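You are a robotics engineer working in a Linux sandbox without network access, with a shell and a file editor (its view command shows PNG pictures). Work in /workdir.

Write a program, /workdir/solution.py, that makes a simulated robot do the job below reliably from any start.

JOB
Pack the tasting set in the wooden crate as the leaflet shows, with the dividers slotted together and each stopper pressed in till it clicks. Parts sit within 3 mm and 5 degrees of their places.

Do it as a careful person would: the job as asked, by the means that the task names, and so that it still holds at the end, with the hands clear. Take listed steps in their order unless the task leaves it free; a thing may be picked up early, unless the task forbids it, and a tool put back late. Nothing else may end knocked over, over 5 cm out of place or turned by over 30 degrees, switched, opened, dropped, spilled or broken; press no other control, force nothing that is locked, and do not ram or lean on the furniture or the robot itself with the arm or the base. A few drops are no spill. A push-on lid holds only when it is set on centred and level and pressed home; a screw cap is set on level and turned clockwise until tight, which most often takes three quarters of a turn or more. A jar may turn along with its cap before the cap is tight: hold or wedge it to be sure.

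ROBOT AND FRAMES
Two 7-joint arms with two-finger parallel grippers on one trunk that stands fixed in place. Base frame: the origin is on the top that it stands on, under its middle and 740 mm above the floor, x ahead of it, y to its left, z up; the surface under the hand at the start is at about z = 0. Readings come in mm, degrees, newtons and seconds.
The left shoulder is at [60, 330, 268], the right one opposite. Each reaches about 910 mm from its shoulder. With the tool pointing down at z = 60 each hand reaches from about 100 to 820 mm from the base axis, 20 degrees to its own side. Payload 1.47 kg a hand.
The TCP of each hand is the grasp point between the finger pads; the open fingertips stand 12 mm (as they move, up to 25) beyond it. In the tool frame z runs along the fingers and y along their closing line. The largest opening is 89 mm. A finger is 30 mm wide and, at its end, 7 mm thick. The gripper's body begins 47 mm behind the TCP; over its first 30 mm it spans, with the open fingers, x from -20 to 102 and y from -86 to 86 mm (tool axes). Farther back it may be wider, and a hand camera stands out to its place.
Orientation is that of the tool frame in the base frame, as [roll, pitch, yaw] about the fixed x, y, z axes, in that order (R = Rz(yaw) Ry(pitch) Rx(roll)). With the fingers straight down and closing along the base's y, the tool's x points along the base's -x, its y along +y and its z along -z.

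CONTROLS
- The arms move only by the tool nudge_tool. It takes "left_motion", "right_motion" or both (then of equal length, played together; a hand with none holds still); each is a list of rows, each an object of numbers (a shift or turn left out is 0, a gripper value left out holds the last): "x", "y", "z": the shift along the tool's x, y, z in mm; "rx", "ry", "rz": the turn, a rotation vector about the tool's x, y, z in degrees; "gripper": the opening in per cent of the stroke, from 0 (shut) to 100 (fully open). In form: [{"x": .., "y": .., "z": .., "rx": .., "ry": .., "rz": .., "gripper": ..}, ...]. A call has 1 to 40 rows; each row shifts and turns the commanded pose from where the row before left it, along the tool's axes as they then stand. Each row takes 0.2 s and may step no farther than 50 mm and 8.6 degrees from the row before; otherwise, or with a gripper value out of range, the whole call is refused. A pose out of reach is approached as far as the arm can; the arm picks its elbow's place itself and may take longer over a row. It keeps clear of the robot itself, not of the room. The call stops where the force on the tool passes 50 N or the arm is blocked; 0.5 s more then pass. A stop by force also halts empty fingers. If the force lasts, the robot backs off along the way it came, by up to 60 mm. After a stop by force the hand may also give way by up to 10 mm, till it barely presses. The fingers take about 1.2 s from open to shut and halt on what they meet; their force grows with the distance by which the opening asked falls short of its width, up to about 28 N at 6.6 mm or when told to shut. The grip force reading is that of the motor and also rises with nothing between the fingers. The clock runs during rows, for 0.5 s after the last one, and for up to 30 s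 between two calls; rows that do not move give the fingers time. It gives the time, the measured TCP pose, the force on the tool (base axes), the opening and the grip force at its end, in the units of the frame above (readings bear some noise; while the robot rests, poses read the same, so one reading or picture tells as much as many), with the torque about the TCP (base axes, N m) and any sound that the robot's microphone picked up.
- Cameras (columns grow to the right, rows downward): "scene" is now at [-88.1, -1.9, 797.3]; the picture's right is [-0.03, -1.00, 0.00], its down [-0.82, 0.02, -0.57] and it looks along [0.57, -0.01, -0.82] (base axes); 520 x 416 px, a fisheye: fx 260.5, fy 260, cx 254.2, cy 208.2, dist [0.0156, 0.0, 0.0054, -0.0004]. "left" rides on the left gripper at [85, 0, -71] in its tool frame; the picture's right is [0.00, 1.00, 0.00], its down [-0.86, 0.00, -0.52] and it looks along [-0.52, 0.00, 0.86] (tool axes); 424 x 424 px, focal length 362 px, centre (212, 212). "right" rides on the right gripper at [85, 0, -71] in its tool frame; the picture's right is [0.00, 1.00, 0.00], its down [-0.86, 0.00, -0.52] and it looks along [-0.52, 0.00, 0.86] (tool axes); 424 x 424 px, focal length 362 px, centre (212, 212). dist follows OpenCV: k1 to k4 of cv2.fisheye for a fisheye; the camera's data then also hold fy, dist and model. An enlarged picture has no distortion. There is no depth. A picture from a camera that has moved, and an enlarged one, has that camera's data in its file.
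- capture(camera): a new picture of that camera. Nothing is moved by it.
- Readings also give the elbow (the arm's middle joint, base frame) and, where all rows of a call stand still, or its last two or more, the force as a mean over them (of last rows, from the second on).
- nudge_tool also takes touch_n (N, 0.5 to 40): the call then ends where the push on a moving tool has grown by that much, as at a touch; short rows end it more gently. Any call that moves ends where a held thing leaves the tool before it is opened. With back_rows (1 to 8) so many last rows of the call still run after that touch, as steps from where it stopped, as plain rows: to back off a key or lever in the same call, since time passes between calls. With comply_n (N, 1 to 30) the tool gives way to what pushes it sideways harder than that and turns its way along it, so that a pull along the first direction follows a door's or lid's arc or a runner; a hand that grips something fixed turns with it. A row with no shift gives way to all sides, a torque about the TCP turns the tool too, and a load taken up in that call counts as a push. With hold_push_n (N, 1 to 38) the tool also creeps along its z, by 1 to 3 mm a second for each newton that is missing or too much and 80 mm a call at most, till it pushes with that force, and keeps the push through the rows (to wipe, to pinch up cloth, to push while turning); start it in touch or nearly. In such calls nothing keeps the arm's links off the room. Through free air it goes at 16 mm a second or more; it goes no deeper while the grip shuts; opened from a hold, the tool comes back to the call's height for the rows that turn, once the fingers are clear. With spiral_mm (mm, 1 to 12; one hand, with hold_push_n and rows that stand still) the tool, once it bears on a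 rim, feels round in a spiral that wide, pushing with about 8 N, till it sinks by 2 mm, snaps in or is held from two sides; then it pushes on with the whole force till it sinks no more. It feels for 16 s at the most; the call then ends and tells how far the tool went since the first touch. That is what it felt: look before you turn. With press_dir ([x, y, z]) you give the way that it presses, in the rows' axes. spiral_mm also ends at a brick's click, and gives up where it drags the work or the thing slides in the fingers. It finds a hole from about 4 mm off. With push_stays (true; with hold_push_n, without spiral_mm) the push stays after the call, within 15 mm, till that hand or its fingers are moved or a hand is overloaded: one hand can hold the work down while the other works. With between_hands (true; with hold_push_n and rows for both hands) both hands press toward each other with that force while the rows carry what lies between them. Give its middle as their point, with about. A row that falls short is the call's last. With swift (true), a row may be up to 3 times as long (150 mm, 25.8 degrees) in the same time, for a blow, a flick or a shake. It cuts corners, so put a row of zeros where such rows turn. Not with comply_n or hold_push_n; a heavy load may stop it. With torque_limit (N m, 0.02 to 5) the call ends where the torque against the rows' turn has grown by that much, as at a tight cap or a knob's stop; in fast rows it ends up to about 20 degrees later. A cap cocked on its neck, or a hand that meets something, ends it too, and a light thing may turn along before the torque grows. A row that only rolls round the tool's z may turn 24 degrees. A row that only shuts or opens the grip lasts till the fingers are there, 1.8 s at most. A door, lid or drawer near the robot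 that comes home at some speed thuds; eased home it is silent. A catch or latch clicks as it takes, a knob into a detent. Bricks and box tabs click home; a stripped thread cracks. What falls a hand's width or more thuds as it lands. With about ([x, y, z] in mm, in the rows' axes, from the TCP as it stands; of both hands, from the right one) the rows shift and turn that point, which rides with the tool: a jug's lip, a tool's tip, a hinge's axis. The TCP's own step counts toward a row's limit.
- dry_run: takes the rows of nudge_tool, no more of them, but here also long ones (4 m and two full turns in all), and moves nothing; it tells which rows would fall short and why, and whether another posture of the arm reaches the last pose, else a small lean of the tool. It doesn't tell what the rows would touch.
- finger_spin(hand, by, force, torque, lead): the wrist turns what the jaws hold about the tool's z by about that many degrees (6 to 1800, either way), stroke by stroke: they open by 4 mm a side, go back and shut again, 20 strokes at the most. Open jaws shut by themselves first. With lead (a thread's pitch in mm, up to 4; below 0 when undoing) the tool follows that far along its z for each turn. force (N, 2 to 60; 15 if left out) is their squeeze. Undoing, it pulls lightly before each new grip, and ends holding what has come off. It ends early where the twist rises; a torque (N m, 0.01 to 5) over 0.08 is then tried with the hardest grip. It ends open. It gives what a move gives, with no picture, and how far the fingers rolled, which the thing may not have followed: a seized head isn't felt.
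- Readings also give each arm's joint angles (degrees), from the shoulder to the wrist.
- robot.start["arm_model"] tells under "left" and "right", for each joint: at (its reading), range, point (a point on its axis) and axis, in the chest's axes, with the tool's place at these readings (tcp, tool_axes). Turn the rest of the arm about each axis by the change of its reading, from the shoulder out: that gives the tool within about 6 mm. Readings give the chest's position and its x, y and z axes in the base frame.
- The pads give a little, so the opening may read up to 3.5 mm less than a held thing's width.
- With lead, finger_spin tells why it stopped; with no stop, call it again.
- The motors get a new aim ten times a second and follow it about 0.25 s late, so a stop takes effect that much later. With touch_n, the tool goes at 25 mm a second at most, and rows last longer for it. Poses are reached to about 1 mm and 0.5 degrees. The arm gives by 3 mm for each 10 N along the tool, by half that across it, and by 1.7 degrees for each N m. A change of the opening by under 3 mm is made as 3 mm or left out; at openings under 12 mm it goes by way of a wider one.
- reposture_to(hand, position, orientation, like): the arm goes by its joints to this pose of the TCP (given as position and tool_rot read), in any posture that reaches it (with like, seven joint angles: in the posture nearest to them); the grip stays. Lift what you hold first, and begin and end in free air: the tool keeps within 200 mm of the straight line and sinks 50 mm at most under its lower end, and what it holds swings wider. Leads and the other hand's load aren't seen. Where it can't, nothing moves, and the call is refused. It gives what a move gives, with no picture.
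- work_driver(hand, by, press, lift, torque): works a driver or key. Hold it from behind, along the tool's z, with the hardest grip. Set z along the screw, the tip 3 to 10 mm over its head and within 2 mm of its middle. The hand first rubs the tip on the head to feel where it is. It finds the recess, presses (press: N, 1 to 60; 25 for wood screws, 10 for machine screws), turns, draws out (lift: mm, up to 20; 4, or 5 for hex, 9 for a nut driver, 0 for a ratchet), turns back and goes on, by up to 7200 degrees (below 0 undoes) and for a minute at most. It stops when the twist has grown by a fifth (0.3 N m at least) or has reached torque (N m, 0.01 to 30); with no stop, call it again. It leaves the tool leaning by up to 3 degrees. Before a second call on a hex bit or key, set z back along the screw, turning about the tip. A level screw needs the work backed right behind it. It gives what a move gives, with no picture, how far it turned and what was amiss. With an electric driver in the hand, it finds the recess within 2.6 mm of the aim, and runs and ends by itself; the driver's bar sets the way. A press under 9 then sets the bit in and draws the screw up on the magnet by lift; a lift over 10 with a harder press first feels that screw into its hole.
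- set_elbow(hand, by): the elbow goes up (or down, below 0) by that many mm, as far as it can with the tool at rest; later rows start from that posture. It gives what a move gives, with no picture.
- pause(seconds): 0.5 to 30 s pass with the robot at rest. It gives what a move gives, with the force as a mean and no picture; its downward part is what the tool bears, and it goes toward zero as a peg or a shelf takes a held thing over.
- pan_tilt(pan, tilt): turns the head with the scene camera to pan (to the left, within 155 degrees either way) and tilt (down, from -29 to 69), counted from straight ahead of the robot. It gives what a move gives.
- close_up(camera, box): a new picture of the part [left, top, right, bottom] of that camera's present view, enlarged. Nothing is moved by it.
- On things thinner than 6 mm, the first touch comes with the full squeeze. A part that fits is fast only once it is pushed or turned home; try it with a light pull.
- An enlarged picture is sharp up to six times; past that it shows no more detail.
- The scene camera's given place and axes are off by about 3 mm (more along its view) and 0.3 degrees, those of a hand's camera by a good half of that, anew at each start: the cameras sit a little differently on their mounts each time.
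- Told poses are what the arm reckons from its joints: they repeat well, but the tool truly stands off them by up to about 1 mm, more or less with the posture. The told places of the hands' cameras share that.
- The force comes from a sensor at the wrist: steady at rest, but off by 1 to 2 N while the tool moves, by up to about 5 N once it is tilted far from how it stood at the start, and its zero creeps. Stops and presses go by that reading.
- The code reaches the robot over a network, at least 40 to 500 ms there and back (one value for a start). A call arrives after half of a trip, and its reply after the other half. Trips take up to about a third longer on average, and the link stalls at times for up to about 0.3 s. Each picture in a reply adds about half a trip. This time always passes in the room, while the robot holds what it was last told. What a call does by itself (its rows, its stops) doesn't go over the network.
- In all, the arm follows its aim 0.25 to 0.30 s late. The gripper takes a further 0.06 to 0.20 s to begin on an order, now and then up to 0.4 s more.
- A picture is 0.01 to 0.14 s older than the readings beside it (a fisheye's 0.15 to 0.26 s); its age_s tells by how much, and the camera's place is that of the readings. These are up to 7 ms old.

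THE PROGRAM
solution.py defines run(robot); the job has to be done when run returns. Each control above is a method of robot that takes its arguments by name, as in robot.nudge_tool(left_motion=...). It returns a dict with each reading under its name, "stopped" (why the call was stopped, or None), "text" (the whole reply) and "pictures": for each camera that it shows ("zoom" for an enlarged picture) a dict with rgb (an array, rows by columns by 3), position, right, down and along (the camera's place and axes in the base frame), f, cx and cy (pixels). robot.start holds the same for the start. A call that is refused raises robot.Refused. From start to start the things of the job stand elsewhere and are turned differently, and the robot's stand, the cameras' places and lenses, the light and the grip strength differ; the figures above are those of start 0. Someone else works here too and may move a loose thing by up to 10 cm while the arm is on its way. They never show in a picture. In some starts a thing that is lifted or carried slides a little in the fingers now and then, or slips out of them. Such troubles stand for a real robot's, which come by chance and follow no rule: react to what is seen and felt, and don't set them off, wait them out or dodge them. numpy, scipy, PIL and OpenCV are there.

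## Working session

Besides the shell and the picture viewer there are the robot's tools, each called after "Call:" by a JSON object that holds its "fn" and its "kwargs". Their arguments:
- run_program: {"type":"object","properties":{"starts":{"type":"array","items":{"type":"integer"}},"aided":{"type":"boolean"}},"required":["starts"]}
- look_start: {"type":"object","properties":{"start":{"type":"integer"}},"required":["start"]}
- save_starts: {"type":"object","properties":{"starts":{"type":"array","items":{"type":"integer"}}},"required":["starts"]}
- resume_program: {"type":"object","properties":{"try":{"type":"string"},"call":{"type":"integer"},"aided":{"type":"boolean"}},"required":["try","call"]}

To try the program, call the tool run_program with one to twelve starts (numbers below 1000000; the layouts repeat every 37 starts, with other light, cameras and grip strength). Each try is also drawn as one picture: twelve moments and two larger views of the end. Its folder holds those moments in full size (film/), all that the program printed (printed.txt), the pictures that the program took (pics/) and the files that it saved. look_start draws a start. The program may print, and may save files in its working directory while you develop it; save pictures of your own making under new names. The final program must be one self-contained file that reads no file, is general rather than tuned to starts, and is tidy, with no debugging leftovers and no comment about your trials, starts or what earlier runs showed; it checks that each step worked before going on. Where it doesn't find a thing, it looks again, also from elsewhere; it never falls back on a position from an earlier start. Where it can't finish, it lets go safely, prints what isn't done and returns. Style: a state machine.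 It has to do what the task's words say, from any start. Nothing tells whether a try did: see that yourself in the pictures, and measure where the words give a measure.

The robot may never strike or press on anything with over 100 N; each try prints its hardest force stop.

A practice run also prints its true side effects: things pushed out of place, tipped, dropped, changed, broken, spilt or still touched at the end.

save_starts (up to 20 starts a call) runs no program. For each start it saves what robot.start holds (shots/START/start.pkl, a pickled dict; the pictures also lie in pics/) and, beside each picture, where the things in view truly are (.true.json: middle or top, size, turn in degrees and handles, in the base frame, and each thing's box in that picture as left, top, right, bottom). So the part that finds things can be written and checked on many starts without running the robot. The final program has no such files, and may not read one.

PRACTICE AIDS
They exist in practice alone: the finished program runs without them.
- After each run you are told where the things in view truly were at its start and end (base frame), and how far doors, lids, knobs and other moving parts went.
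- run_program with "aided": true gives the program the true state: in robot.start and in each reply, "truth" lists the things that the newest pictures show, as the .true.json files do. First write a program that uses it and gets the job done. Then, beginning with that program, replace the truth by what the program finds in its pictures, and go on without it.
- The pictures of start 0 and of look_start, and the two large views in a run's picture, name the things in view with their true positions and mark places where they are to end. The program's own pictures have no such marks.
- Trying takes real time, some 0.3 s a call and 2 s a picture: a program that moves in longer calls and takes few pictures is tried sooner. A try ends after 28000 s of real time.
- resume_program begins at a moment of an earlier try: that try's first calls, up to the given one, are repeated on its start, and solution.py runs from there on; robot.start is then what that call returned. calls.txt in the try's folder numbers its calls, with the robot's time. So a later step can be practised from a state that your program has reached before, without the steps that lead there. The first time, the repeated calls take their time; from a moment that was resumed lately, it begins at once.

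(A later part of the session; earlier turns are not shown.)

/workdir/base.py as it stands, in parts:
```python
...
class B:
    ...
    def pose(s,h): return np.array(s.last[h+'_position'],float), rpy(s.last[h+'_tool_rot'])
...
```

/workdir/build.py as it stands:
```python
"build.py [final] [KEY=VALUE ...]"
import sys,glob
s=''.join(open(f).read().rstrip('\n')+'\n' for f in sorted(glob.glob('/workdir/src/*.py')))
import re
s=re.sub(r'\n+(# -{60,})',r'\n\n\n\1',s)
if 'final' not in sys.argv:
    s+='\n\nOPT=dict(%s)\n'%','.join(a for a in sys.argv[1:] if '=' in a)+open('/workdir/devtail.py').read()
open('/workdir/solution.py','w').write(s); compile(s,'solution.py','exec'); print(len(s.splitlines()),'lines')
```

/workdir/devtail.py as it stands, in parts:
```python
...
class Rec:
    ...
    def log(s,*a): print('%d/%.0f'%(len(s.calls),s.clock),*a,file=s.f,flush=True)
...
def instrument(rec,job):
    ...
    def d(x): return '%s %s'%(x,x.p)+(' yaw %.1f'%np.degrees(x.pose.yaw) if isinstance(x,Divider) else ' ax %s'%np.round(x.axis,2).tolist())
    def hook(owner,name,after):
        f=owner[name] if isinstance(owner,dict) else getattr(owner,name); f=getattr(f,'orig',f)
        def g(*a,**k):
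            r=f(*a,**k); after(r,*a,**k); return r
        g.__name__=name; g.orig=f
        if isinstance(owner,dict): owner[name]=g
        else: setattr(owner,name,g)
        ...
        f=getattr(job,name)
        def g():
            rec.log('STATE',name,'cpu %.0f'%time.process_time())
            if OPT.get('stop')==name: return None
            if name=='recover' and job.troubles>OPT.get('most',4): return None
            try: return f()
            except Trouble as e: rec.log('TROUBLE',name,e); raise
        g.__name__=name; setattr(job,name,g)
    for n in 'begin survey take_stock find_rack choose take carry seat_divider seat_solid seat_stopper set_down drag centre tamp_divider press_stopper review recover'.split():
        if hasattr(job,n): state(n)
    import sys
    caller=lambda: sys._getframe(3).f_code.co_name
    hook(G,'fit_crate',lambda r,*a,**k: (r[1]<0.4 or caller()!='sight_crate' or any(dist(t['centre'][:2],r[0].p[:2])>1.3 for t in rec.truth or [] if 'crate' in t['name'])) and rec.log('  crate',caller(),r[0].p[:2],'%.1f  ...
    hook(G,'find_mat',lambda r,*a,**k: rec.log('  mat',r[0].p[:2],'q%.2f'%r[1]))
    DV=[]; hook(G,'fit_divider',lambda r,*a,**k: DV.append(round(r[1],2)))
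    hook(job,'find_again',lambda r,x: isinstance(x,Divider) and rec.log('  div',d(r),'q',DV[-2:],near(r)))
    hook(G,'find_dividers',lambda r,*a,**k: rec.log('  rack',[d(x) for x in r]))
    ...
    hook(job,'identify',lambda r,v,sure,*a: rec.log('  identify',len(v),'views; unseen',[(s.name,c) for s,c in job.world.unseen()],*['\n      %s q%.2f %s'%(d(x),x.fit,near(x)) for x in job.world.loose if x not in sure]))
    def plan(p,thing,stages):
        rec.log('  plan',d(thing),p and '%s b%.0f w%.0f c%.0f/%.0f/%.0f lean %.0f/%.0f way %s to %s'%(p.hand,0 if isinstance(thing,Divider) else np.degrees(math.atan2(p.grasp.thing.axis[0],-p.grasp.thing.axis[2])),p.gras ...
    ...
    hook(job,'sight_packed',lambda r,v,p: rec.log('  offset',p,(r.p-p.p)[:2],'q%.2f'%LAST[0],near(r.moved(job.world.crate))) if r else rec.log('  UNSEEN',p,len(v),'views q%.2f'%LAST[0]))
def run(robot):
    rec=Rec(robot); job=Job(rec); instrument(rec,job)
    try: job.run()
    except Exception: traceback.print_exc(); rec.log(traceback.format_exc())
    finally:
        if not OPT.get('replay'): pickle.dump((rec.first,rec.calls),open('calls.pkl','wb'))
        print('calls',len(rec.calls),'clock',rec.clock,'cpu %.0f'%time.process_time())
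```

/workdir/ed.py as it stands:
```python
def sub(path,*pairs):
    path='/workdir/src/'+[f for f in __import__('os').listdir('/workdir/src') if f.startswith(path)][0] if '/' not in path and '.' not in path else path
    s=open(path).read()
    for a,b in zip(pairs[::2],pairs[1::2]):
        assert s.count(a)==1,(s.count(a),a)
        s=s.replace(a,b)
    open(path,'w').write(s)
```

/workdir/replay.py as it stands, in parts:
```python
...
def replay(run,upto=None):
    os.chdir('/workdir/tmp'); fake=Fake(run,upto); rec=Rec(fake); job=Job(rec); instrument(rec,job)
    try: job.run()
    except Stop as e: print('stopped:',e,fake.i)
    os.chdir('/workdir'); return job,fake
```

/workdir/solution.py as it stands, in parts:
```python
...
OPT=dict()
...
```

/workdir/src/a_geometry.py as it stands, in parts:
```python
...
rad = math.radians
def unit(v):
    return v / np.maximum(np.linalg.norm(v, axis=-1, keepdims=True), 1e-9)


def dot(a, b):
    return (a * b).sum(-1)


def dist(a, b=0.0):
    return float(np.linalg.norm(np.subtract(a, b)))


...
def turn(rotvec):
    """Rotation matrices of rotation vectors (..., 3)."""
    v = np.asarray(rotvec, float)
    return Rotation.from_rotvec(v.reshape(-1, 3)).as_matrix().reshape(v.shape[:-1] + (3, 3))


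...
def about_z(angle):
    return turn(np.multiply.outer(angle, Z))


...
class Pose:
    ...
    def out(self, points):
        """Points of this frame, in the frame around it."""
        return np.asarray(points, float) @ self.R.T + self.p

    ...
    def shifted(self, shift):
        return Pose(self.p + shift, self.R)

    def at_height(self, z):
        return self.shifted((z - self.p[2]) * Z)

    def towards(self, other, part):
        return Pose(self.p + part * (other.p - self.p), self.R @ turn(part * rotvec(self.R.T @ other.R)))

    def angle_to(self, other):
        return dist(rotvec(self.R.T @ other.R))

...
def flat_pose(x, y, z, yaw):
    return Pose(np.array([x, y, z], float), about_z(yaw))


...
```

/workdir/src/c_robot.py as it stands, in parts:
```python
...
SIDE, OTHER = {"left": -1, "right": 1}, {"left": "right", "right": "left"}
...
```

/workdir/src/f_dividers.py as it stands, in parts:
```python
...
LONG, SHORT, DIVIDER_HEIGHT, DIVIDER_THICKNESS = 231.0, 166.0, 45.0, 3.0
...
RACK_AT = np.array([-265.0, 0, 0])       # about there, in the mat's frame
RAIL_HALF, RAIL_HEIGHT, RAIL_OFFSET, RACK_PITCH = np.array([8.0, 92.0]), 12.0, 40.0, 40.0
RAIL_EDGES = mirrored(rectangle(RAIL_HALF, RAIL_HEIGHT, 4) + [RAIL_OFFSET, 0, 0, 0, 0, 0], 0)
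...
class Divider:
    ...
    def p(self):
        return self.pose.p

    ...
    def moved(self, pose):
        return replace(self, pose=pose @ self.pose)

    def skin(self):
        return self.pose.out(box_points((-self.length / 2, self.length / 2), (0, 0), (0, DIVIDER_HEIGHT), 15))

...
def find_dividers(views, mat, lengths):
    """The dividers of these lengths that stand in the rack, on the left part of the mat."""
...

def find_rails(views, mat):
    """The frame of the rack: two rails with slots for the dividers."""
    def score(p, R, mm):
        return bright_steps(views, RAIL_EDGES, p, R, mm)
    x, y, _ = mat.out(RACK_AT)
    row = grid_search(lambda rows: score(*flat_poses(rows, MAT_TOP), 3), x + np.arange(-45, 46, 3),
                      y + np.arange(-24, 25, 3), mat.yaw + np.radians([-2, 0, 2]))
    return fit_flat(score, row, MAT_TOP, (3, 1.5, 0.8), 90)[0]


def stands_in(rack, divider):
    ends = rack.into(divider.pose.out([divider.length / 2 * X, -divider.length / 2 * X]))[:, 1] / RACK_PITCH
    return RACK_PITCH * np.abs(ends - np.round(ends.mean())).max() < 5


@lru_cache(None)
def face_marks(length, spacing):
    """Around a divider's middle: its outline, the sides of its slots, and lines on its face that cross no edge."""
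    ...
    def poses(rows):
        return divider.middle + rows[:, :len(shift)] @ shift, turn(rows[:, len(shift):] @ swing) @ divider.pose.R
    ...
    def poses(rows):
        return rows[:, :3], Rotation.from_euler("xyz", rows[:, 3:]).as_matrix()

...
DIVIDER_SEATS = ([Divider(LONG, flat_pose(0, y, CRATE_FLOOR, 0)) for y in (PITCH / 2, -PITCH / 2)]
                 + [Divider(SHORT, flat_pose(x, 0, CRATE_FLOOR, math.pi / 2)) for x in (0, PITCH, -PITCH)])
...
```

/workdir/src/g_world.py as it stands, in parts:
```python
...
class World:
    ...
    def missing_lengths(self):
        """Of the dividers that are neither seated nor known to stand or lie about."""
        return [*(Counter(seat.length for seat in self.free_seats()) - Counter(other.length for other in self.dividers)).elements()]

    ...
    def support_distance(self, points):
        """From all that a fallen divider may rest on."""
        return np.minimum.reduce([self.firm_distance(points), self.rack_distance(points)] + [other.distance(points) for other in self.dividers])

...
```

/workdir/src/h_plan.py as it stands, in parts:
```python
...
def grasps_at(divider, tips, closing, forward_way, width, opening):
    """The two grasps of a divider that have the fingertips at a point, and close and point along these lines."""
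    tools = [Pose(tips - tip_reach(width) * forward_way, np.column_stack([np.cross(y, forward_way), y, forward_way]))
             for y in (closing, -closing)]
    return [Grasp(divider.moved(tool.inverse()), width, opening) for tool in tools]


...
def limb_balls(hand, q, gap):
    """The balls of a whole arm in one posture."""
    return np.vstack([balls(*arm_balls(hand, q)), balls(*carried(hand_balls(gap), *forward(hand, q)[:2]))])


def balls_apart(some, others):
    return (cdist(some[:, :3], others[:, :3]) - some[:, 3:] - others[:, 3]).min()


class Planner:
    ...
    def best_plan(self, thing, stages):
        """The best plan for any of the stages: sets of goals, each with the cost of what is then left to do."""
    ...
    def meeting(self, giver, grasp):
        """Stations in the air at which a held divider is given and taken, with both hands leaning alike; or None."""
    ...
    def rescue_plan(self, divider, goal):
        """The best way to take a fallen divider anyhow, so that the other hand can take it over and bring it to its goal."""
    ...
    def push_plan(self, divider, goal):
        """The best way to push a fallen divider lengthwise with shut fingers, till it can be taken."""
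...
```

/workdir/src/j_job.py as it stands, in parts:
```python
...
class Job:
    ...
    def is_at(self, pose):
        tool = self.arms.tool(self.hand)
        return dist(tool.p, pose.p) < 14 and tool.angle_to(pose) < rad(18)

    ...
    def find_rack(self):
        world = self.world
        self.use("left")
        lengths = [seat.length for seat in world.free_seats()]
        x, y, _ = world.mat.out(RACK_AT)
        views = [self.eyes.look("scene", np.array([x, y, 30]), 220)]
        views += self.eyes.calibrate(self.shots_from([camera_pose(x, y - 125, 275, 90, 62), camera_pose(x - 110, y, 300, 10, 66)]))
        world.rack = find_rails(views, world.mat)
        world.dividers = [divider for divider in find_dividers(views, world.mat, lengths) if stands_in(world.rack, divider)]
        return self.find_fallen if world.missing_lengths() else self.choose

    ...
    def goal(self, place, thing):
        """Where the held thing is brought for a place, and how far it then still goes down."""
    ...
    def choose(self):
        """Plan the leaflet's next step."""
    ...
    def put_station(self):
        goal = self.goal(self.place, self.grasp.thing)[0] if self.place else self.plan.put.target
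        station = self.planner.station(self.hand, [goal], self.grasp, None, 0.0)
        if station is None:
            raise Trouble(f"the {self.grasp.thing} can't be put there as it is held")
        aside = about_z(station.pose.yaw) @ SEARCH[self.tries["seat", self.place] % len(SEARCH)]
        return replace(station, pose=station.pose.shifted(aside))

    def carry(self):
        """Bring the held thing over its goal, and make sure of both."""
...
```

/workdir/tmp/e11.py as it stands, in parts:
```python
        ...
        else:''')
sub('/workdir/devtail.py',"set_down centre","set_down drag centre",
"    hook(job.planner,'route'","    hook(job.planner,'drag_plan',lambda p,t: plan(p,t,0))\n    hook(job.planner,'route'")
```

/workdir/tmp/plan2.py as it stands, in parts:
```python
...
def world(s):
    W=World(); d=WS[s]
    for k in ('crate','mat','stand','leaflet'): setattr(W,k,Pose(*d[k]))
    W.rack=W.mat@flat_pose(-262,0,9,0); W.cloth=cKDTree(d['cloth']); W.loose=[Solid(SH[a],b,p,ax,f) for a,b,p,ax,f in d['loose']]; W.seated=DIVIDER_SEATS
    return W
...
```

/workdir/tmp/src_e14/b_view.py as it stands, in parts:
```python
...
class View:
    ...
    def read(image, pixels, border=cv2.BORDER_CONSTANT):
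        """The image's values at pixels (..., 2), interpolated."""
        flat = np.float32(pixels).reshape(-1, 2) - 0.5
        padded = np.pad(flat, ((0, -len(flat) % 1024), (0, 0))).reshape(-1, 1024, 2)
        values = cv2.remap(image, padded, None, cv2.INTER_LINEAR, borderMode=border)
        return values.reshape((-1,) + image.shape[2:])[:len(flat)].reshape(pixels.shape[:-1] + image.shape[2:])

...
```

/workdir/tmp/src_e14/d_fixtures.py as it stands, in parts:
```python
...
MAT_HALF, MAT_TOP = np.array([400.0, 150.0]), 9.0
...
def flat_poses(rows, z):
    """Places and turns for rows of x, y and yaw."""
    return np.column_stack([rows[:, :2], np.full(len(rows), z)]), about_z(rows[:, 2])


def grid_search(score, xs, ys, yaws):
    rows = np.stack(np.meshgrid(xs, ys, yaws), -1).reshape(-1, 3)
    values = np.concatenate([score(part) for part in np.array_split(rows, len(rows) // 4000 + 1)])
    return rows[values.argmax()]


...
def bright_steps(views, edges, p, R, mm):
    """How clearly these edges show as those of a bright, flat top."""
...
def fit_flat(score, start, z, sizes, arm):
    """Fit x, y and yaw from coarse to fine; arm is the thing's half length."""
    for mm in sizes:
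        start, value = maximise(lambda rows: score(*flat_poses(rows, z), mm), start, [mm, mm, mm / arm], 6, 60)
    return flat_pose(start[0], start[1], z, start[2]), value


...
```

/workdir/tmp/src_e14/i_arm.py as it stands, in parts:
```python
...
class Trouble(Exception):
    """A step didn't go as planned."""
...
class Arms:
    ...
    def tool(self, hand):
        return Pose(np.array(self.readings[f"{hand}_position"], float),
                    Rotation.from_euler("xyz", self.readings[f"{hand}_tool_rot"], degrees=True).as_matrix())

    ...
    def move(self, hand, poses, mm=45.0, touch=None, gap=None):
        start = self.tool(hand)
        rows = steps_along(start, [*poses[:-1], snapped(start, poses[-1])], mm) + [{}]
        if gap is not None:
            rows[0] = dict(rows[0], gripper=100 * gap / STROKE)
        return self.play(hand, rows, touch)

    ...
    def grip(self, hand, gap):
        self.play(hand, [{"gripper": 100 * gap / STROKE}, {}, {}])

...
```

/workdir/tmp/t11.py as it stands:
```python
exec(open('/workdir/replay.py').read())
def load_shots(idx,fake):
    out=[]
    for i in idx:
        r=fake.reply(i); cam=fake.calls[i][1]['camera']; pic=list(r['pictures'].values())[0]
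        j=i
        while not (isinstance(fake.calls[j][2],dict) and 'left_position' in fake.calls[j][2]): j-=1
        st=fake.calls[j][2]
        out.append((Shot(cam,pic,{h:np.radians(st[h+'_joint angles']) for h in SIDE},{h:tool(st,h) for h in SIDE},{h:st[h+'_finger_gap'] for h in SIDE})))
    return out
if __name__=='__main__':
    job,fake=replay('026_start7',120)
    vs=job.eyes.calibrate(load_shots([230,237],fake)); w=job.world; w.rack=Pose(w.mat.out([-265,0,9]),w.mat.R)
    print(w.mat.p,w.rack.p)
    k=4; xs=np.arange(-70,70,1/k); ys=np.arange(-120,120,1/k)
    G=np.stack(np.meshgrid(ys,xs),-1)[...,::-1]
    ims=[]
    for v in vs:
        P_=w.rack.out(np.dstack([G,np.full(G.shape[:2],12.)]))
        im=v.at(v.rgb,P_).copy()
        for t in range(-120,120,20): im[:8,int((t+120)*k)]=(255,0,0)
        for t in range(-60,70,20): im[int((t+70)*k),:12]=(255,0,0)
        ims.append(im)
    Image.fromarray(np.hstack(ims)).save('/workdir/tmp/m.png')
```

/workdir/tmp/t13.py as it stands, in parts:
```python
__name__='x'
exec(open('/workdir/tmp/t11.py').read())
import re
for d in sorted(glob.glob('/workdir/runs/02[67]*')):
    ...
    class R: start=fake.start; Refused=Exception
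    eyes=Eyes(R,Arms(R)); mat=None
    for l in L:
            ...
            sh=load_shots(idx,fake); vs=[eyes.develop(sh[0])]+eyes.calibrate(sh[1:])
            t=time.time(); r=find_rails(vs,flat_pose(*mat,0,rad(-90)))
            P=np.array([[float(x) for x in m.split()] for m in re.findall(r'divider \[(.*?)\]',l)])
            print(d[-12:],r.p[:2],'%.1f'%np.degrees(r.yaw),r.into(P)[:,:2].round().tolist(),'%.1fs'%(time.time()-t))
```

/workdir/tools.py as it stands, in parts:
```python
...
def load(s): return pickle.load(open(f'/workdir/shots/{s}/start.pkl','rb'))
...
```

```bash
cd /workdir && cat > tmp/e17.py <<'EOF'
import sys; sys.path.insert(0,'/workdir')
from ed import sub
s=open('/workdir/src/f_dividers.py').read()
a=s.index('def find_rails'); b=s.index('@lru_cache(None)\ndef face_marks')
s=s[:a]+'''def off_slot(divider, p, R):
    """How far a divider's ends are from the nearest slots of racks at these poses."""
    ends = divider.pose.out([divider.length / 2 * X, -divider.length / 2 * X])
    across = dot(ends - p[..., None, :], R[..., None, :, 1])
    return np.abs(across - RACK_PITCH * np.round(across.mean(-1, keepdims=True) / RACK_PITCH).clip(-2, 2)).max(-1)


def find_rails(views, mat, dividers):
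    """The frame of the rack: two rails, with slots for these dividers."""
    def score(p, R, mm):
        return bright_steps(views, RAIL_EDGES, p, R, mm) + sum(0.06 * np.exp(-(off_slot(one, p, R) / 4) ** 2) for one in dividers)
    x, y, _ = mat.out(RACK_AT)
    row = grid_search(lambda rows: score(*flat_poses(rows, MAT_TOP), 3), x + np.arange(-45, 46, 3),
                      y + np.arange(-24, 25, 3), mat.yaw + np.radians([-2, 0, 2]))
    return fit_flat(score, row, MAT_TOP, (3, 1.5, 0.8), 90)[0]


'''+s[b:]
open('/workdir/src/f_dividers.py','w').write(s)
sub('j','''        world.rack = find_rails(views, world.mat)
        world.dividers = [divider for divider in find_dividers(views, world.mat, lengths) if stands_in(world.rack, divider)]
''','''        found = find_dividers(views, world.mat, lengths)
        rack = world.rack = find_rails(views, world.mat, found)
        world.dividers = [divider for divider in found if off_slot(divider, rack.p, rack.R) < 5]
''')
s=open('/workdir/tmp/t13.py').read()
s=s.replace("t=time.time(); r=find_rails(vs,flat_pose(*mat,0,rad(-90)))\n","").replace("            "*2,"            ").replace("            print(d[","            t=time.time(); r=find_rails(vs,flat_pose(*mat,0,rad(-90)),[Divider(166,flat_pose(*p,rad(-90))) for p in P[-2:]])\n            print(d[")
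open('/workdir/tmp/t13.py','w').write(s)
s=open('/workdir/devtail.py').read()
s=s.replace("find_rack choose take carry","find_rack find_fallen hand_over withdraw choose take carry")
s=s.replace("    def plan(p,thing,stages):","""    def dv(x): return '%s mid %s tilt %.0f along %s %s'%(x,x.middle,np.degrees(np.arccos(x.pose.R[2,2])),x.pose.R[:,0].round(2).tolist(),min(['%05.1f true %s tilt %s'%(dist(t['centre'],x.middle),t['centre'],t.get('tilt')) for t in rec.truth or [] if t['name']==str(x)]+['999']))
    hook(G,'search_fallen',lambda r,*a: rec.log('  fallen',dv(r[0]),'q%.2f'%r[1]))
    hook(G,'fit_fallen',lambda r,v,x,*a: caller()!='max' and sys._getframe(2).f_code.co_name!='<genexpr>' and rec.log('  refit',dv(r[0]),'by',r[0].middle-x.middle,'%.0fdeg q%.2f'%(np.degrees(x.pose.angle_to(r[0].pose)),r[1])))
    def rescue(p,thing,goal): rec.log('  rescue',p and '%s w%.0f c%.0f/%.0f/%.0f tool %s z %s way %s'%(p.hand,p.grasp.width,p.grasp.cost,p.pick.cost,p.put.cost,p.pick.pose.p,p.pick.pose.R[:,2].round(2).tolist(),p.pick.way))
    hook(job.planner,'rescue_plan',rescue); hook(job.planner,'push_plan',rescue)
    hook(job,'feel_along',lambda r,*a: sys._getframe(2).f_code.co_name=='seize' and rec.log('  felt %.1f'%r))
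    if OPT.get('drop'): exec(open('/workdir/tmp/drop.py').read() if 0 else DROP,G,dict(rec=rec,job=job))
    def plan(p,thing,stages):""").replace("open('/workdir/tmp/drop.py').read() if 0 else DROP,G,dict(rec=rec,job=job)","'dropper(rec,job)',G,dict(rec=rec,job=job)")
s=s.replace("def run(robot):","""def dropper(rec,job):
    import os
    n=int(os.getcwd().split('start')[-1].split('/')[0]) if 'start' in os.getcwd() else int(abs(rec.start['left_position'][0])*10)
    nth,kind=OPT['drop'][n%len(OPT['drop'])]; count=[0]; carry=job.carry; choose=job.choose
    def c():
        count[0]+=job.tries['seat',job.place]==0 and job.is_at(job.plan.pick.above)
        if count[0]!=nth: return carry()
        count[0]=99; a=job.arms; h=job.hand; t=a.tool(h); rec.log('DROP',nth,kind)
        if kind[0]=='rack': a.move(h,[t.shifted([kind[1],0,0]),Pose(t.p+[kind[1],0,kind[2]-70],turn(rad(kind[3])*Y)@t.R)],15.)
        else:
            put=job.put_station().above; mid=t.towards(put,kind[1]).shifted([kind[2],0,0]); mid=Pose(mid.p,turn(rad(kind[3])*job.grasp.thing.moved(mid).pose.R[:,0])@mid.R)
            a.move(h,[t.at_height(160),mid.at_height(160),mid.at_height(kind[4])])
        a.grip(h,60); a.move(h,[a.tool(h).at_height(170)]); a.grip(h,0); raise Trouble('dropped')
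    def ch(): return choose() if len(job.world.seated)<max(nth,OPT.get('upto',0)) or job.world.missing_lengths() or any(d.fallen for d in job.world.dividers) else None
    c.__name__='carry'; ch.__name__='choose'; job.carry=c; job.choose=ch
def run(robot):""")
open('/workdir/devtail.py','w').write(s)
EOF
python3 tmp/e17.py; python3 tmp/t13.py | cut -c1-60; cat runs/027_start3/printed.txt; ls runs/027_start3
```

```text
/026_start10 [314.1 340.6] -90.0 [[1.0, 0.0], [1.0, -40.0], 
/026_start11 [365.3 290.2] -89.8 [[2.0, 0.0], [2.0, -40.0], 
/026_start12 [365.6 390.5] -90.0 [[1.0, -1.0], [1.0, -41.0],
/026_start13 [314.5 340.8] -89.8 [[2.0, -40.0], [2.0, 0.0], 
s/026_start4 [364.9 240.3] -90.0 [[1.0, -0.0], [1.0, -40.0],
s/026_start7 [365.1 390.3] -90.0 [[2.0, 0.0], [2.0, -80.0], 
s/026_start7 [365.4 390.3] -90.0 [[2.0, -0.0], [2.0, -40.0],
s/026_start7 [364.9 390.2] -89.9 [[2.0, 0.0], [2.0, -40.0], 
s/026_start7 [364.7 390.1] -90.0 [[2.0, -40.0], [2.0, 0.0], 
s/026_start7 [364.9 390.1] -89.9 [[2.0, -40.0], [2.0, 0.0], 
s/026_start7 [365.3 390.2] -89.9 [[2.0, -40.0], [1.0, -0.0],
s/026_start7 [365.1 390.2] -90.0 [[2.0, 0.0], [1.0, -40.0], 
s/026_start7 [365.2 390.1] -90.0 [[2.0, 0.0], [2.0, -40.0], 
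s/026_start7 [365.4 390.4] -90.0 [[2.0, -0.0], [2.0, -40.0],
s/026_start8 [366.9 338.6] -90.1 [[1.0, -1.0], [0.0, -41.0],
s/026_start9 [364.3 340.8] -89.9 [[1.0, 0.0], [2.0, -40.0], 
/027_start10 [314.1 340.6] -90.0 [[1.0, 0.0], [1.0, -40.0], 
/027_start12 [365.1 390.5] -90.0 [[1.0, -0.0], [1.0, -41.0],
/027_start13 [314.8 340.8] -90.0 [[2.0, 0.0], [2.0, -40.0], 
/027_start16 [365.5 341. ] -89.8 [[1.0, 0.0], [2.0, -80.0], 
/027_start21 [315.2 241. ] -90.0 [[1.0, 0.0], [1.0, -40.0], 
/027_start26 [364.8 290.7] -90.0 [[1.0, 1.0], [1.0, -39.0], 
s/027_start3 [365.1 290.2] -90.0 [[1.0, 0.0], [1.0, -40.0], 
s/027_start9 [364.3 341.1] -90.0 [[2.0, 0.0], [2.0, -80.0], 
Trouble in state take: stopped in row 5 (right hand): the held thing left the tool; the commanded pose is now the measured one
Trouble in state carry: the green glass can't be put there as it is held
The tasting set is packed.
calls 1248 clock 1802.3 cpu 96
calls.pkl
calls.txt
film
film.png
log.txt
pics
printed.txt
solution.py
```

```bash
cd /workdir && cat > tmp/t14.py <<'EOF'
__name__='x'
exec(open('/workdir/tmp/t11.py').read())
job,fake=replay('026_start7',100); w=job.world; P=job.planner
w.rack=flat_pose(365,390,9,-math.pi/2)
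def fallen(L,mid,tilt,yaw=-90,pitch=0):
    R=about_z(rad(yaw))@turn(rad(pitch)*Y)@turn(rad(tilt)*X); return Divider(L,Pose(np.array(mid,float)-22.5*R[:,2],R),True)
def stand(L,x): return Divider(L,flat_pose(x,390+8*(L==LONG),9,-math.pi/2))
c=w.crate.p; print(c,w.crate.yaw)
S=[stand(SHORT,x) for x in (285,325,365)]
cases={'out':(fallen(LONG,(468,398,19),-114),S+[stand(LONG,405)]),
 'LonL':(fallen(LONG,(426,398,34),58),S+[stand(LONG,405)]),
 'LonS':(fallen(LONG,(386,398,34),58),S),
 'SonS':(fallen(SHORT,(304,390,34),-58),S[1:]),
 'flat':(fallen(LONG,(510,330,1.5),90),S),
 'flatS':(fallen(SHORT,(240,300,10.5),90,-70),S[1:]),
 'rim':(fallen(LONG,(c[0]+10,c[1],62.5),90,-80),S),
 'in':(fallen(SHORT,(c[0]+10,c[1],16.5),90,-80),S[1:]),
 'inL':(fallen(LONG,(c[0]+10,c[1]+10,40),90,-90,-11),S),
 'onrack':(fallen(LONG,(330,380,55.5),90,-60),S)}
for k,(d,o) in cases.items():
    w.dividers=o+[d]; seat=[s for s in DIVIDER_SEATS if s.length==d.length][0]; goal=job.goal(seat,d)[0]; t=time.time()
    p=P.best_plan(d,[(0,[goal])]); kind='direct'
    if not p: p=P.rescue_plan(d,goal); kind='rescue'
    if not p: p=P.push_plan(d,goal); kind='push'
    print(k,'%.1f'%w.support_distance(d.skin()).min(),p and (kind,p.hand,round(p.grasp.width),round(p.cost),p.pick.pose.p-d.middle,p.pick.pose.R[:,2].round(2).tolist(),p.pick.way),'%.1fs'%(time.time()-t))
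    if p and p.handed:
        g,t=P.meeting(p.hand,p.grasp); print('    meet',g.pose.p,g.pose.R[:,2],'%.0f'%g.cost,t.pose.p,t.pose.R[:,2],'%.0f room %.0f'%(t.cost,balls_apart(limb_balls(p.hand,g.q,p.grasp.opening),limb_balls(OTHER[p.hand],t.q,22))))
EOF
python3 tmp/t14.py
```

```text
stopped: diverged at 54: nudge_tool was pause 54
[366.6 129.2   9. ] -1.5717245655792491
out -1.5 ('rescue', 'left', 42, 18, array([ 0. , 66. , 16.2]), [-0.0, -0.0, -1.0], array([0., 0., 1.])) 0.4s
    meet [364.8 -62.6 268.8] [-0.8 -0.1 -0.5] 4 [318.8  -3.7 274. ] [ 0.8  0.1 -0.5] 2 room 35
LonL -1.5 None 1.4s
LonS -1.5 ('rescue', 'left', 45, 17, array([ 13.2, 109.5,  21.2]), [-0.53, -0.0, -0.85], array([0., 0., 1.])) 0.6s
    meet [376.4 104.8 277.7] [-0.7  0.1 -0.7] 4 [322.1   3.2 278.2] [ 0.7 -0.1 -0.7] 1 room 50
SonS -1.5 ('push', 'left', 0, 12, array([  0., 103.,  18.]), [0.0, 0.0, -1.0], array([0., 0., 1.])) 1.1s
flat -7.5 None 2.3s
flatS -4.6 None 0.6s
rim -1.5 ('rescue', 'left', 45, 11, array([-9. , 51.2, 25. ]), [-0.0, -0.0, -1.0], array([0., 0., 1.])) 1.5s
    meet [348.4  54.3 277.7] [-0.7 -0.1 -0.7] 4 [322.1  -3.2 278.2] [ 0.7  0.1 -0.7] 1 room 21
in -1.5 ('rescue', 'left', 45, 11, array([-9. , 51.2, 25. ]), [-0.0, -0.0, -1.0], array([0., 0., 1.])) 1.6s
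    meet [348.4  54.3 277.7] [-0.7 -0.1 -0.7] 4 [322.1  -3.2 278.2] [ 0.7  0.1 -0.7] 1 room 21
inL -1.5 ('rescue', 'left', 45, 12, array([ 0. , 55.8, 14.6]), [-0.0, -0.19, -0.98], array([0., 0., 1.])) 1.3s
    meet [348.4  54.3 277.7] [-0.7 -0.1 -0.7] 4 [322.1  -3.2 278.2] [ 0.7  0.1 -0.7] 1 room 21
onrack -1.5 ('rescue', 'left', 45, 13, array([ 48.8, -84.4,  25. ]), [-0.0, -0.0, -1.0], array([0., 0., 1.])) 1.4s
    meet [374.3 -93.  277.7] [-0.7 -0.1 -0.7] 4 [322.1  -3.2 278.2] [ 0.7  0.1 -0.7] 1 room 64
```

```bash
cd /workdir && cat > tmp/e18.py <<'EOF'
import sys; sys.path.insert(0,'/workdir')
from ed import sub
sub('h','''        for end, aside, length in product((1, -1), (0, 5, -5), (34, 70)):
            way = unit(-end * divider.pose.R[:, 0] * [1, 1, 0])
            tips = divider.middle + end * divider.length / 2 * divider.pose.R[:, 0] - 20 * way + aside * np.cross(Z, way)
''','''        for end, aside, length, (twist, behind) in product((1, -1), (0, 8, -8), (34, 70), ((90, 20), (0, 11))):
            way = unit(-end * divider.pose.R[:, 0] * [1, 1, 0])
            tips = divider.middle + end * divider.length / 2 * divider.pose.R[:, 0] - behind * way + aside * np.cross(Z, way)
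''','grasps_at(divider, tips, np.cross(Z, way), -Z, 0.0, 0.0)','grasps_at(divider, tips, about_z(rad(twist)) @ way, -Z, 0.0, 0.0)')
EOF
python3 tmp/e18.py; sed -i "s/(510,330,1.5)/(490,330,10.5)/; s/fallen(SHORT,(240,300,10.5),90,-70)/fallen(SHORT,(235,300,10.5),90,-85)/" tmp/t14.py; python3 tmp/t14.py | grep -v meet
cat > tmp/drops.py <<'EOF'
import pickle,sys
def opt(d):
    return 'drop='+repr({round(pickle.load(open('/workdir/shots/%d/start.pkl'%s,'rb'))['left_position'][0],1):v for s,v in d.items()}).replace(' ','')
print(opt(eval(sys.argv[1])))
EOF
python3 - <<'EOF'
s=open('/workdir/devtail.py').read()
a=s.index("    import os\n    n=int"); b=s.index("count=[0]")
s=s[:a]+"    nth,kind=OPT['drop'][min(OPT['drop'],key=lambda x:abs(x-rec.start['left_position'][0]))]; "+s[b:]
open('/workdir/devtail.py','w').write(s)
EOF
python3 tmp/drops.py "{1:(1,('rack',12,35,12)),6:(1,('rack',-12,25,-10)),7:(2,('rack',-12,25,-10)),8:(3,('rack',12,25,10)),15:(1,('mid',0.5,0,10,130)),17:(1,('mid',1.0,15,15,120)),18:(3,('mid',1.0,15,15,120)),19:(4,('mid',0.6,0,10,140))}" > tmp/opt.txt; cat tmp/opt.txt; python3 build.py most=4 "$(cat tmp/opt.txt)"
```

```text
stopped: diverged at 54: nudge_tool was pause 54
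[366.6 129.2   9. ] -1.5717245655792491
out -1.5 ('rescue', 'left', 42, 18, array([ 0. , 66. , 16.2]), [-0.0, -0.0, -1.0], array([0., 0., 1.])) 0.4s
LonL -1.5 ('push', 'left', 0, 14, array([   8. , -126.5,   18. ]), [-0.0, -0.0, -1.0], array([0., 0., 1.])) 1.2s
LonS -1.5 ('rescue', 'left', 45, 17, array([ 13.2, 109.5,  21.2]), [-0.53, -0.0, -0.85], array([0., 0., 1.])) 0.5s
SonS -1.5 ('push', 'left', 0, 12, array([  0., 103.,  18.]), [0.0, 0.0, -1.0], array([0., 0., 1.])) 1.6s
flat -1.5 ('rescue', 'left', 45, 12, array([-0., 52., 25.]), [-0.0, -0.0, -1.0], array([0., 0., 1.])) 0.6s
flatS -1.5 None 0.5s
rim -1.5 ('rescue', 'left', 45, 11, array([-9. , 51.2, 25. ]), [-0.0, -0.0, -1.0], array([0., 0., 1.])) 1.5s
in -1.5 ('rescue', 'left', 45, 11, array([-9. , 51.2, 25. ]), [-0.0, -0.0, -1.0], array([0., 0., 1.])) 1.5s
inL -1.5 ('rescue', 'left', 45, 12, array([ 0. , 55.8, 14.6]), [-0.0, -0.19, -0.98], array([0., 0., 1.])) 1.3s
onrack -1.5 ('rescue', 'left', 45, 13, array([ 48.8, -84.4,  25. ]), [-0.0, -0.0, -1.0], array([0., 0., 1.])) 1.4s
drop={366.4:(1,('rack',12,35,12)),358.0:(1,('rack',-12,25,-10)),499.3:(2,('rack',-12,25,-10)),451.6:(3,('rack',12,25,10)),457.8:(1,('mid',0.5,0,10,130)),450.6:(1,('mid',1.0,15,15,120)),364.7:(3,('mid',1.0,15,15,120)),447.2:(4,('mid',0.6,0,10,140))}
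2713 lines
```

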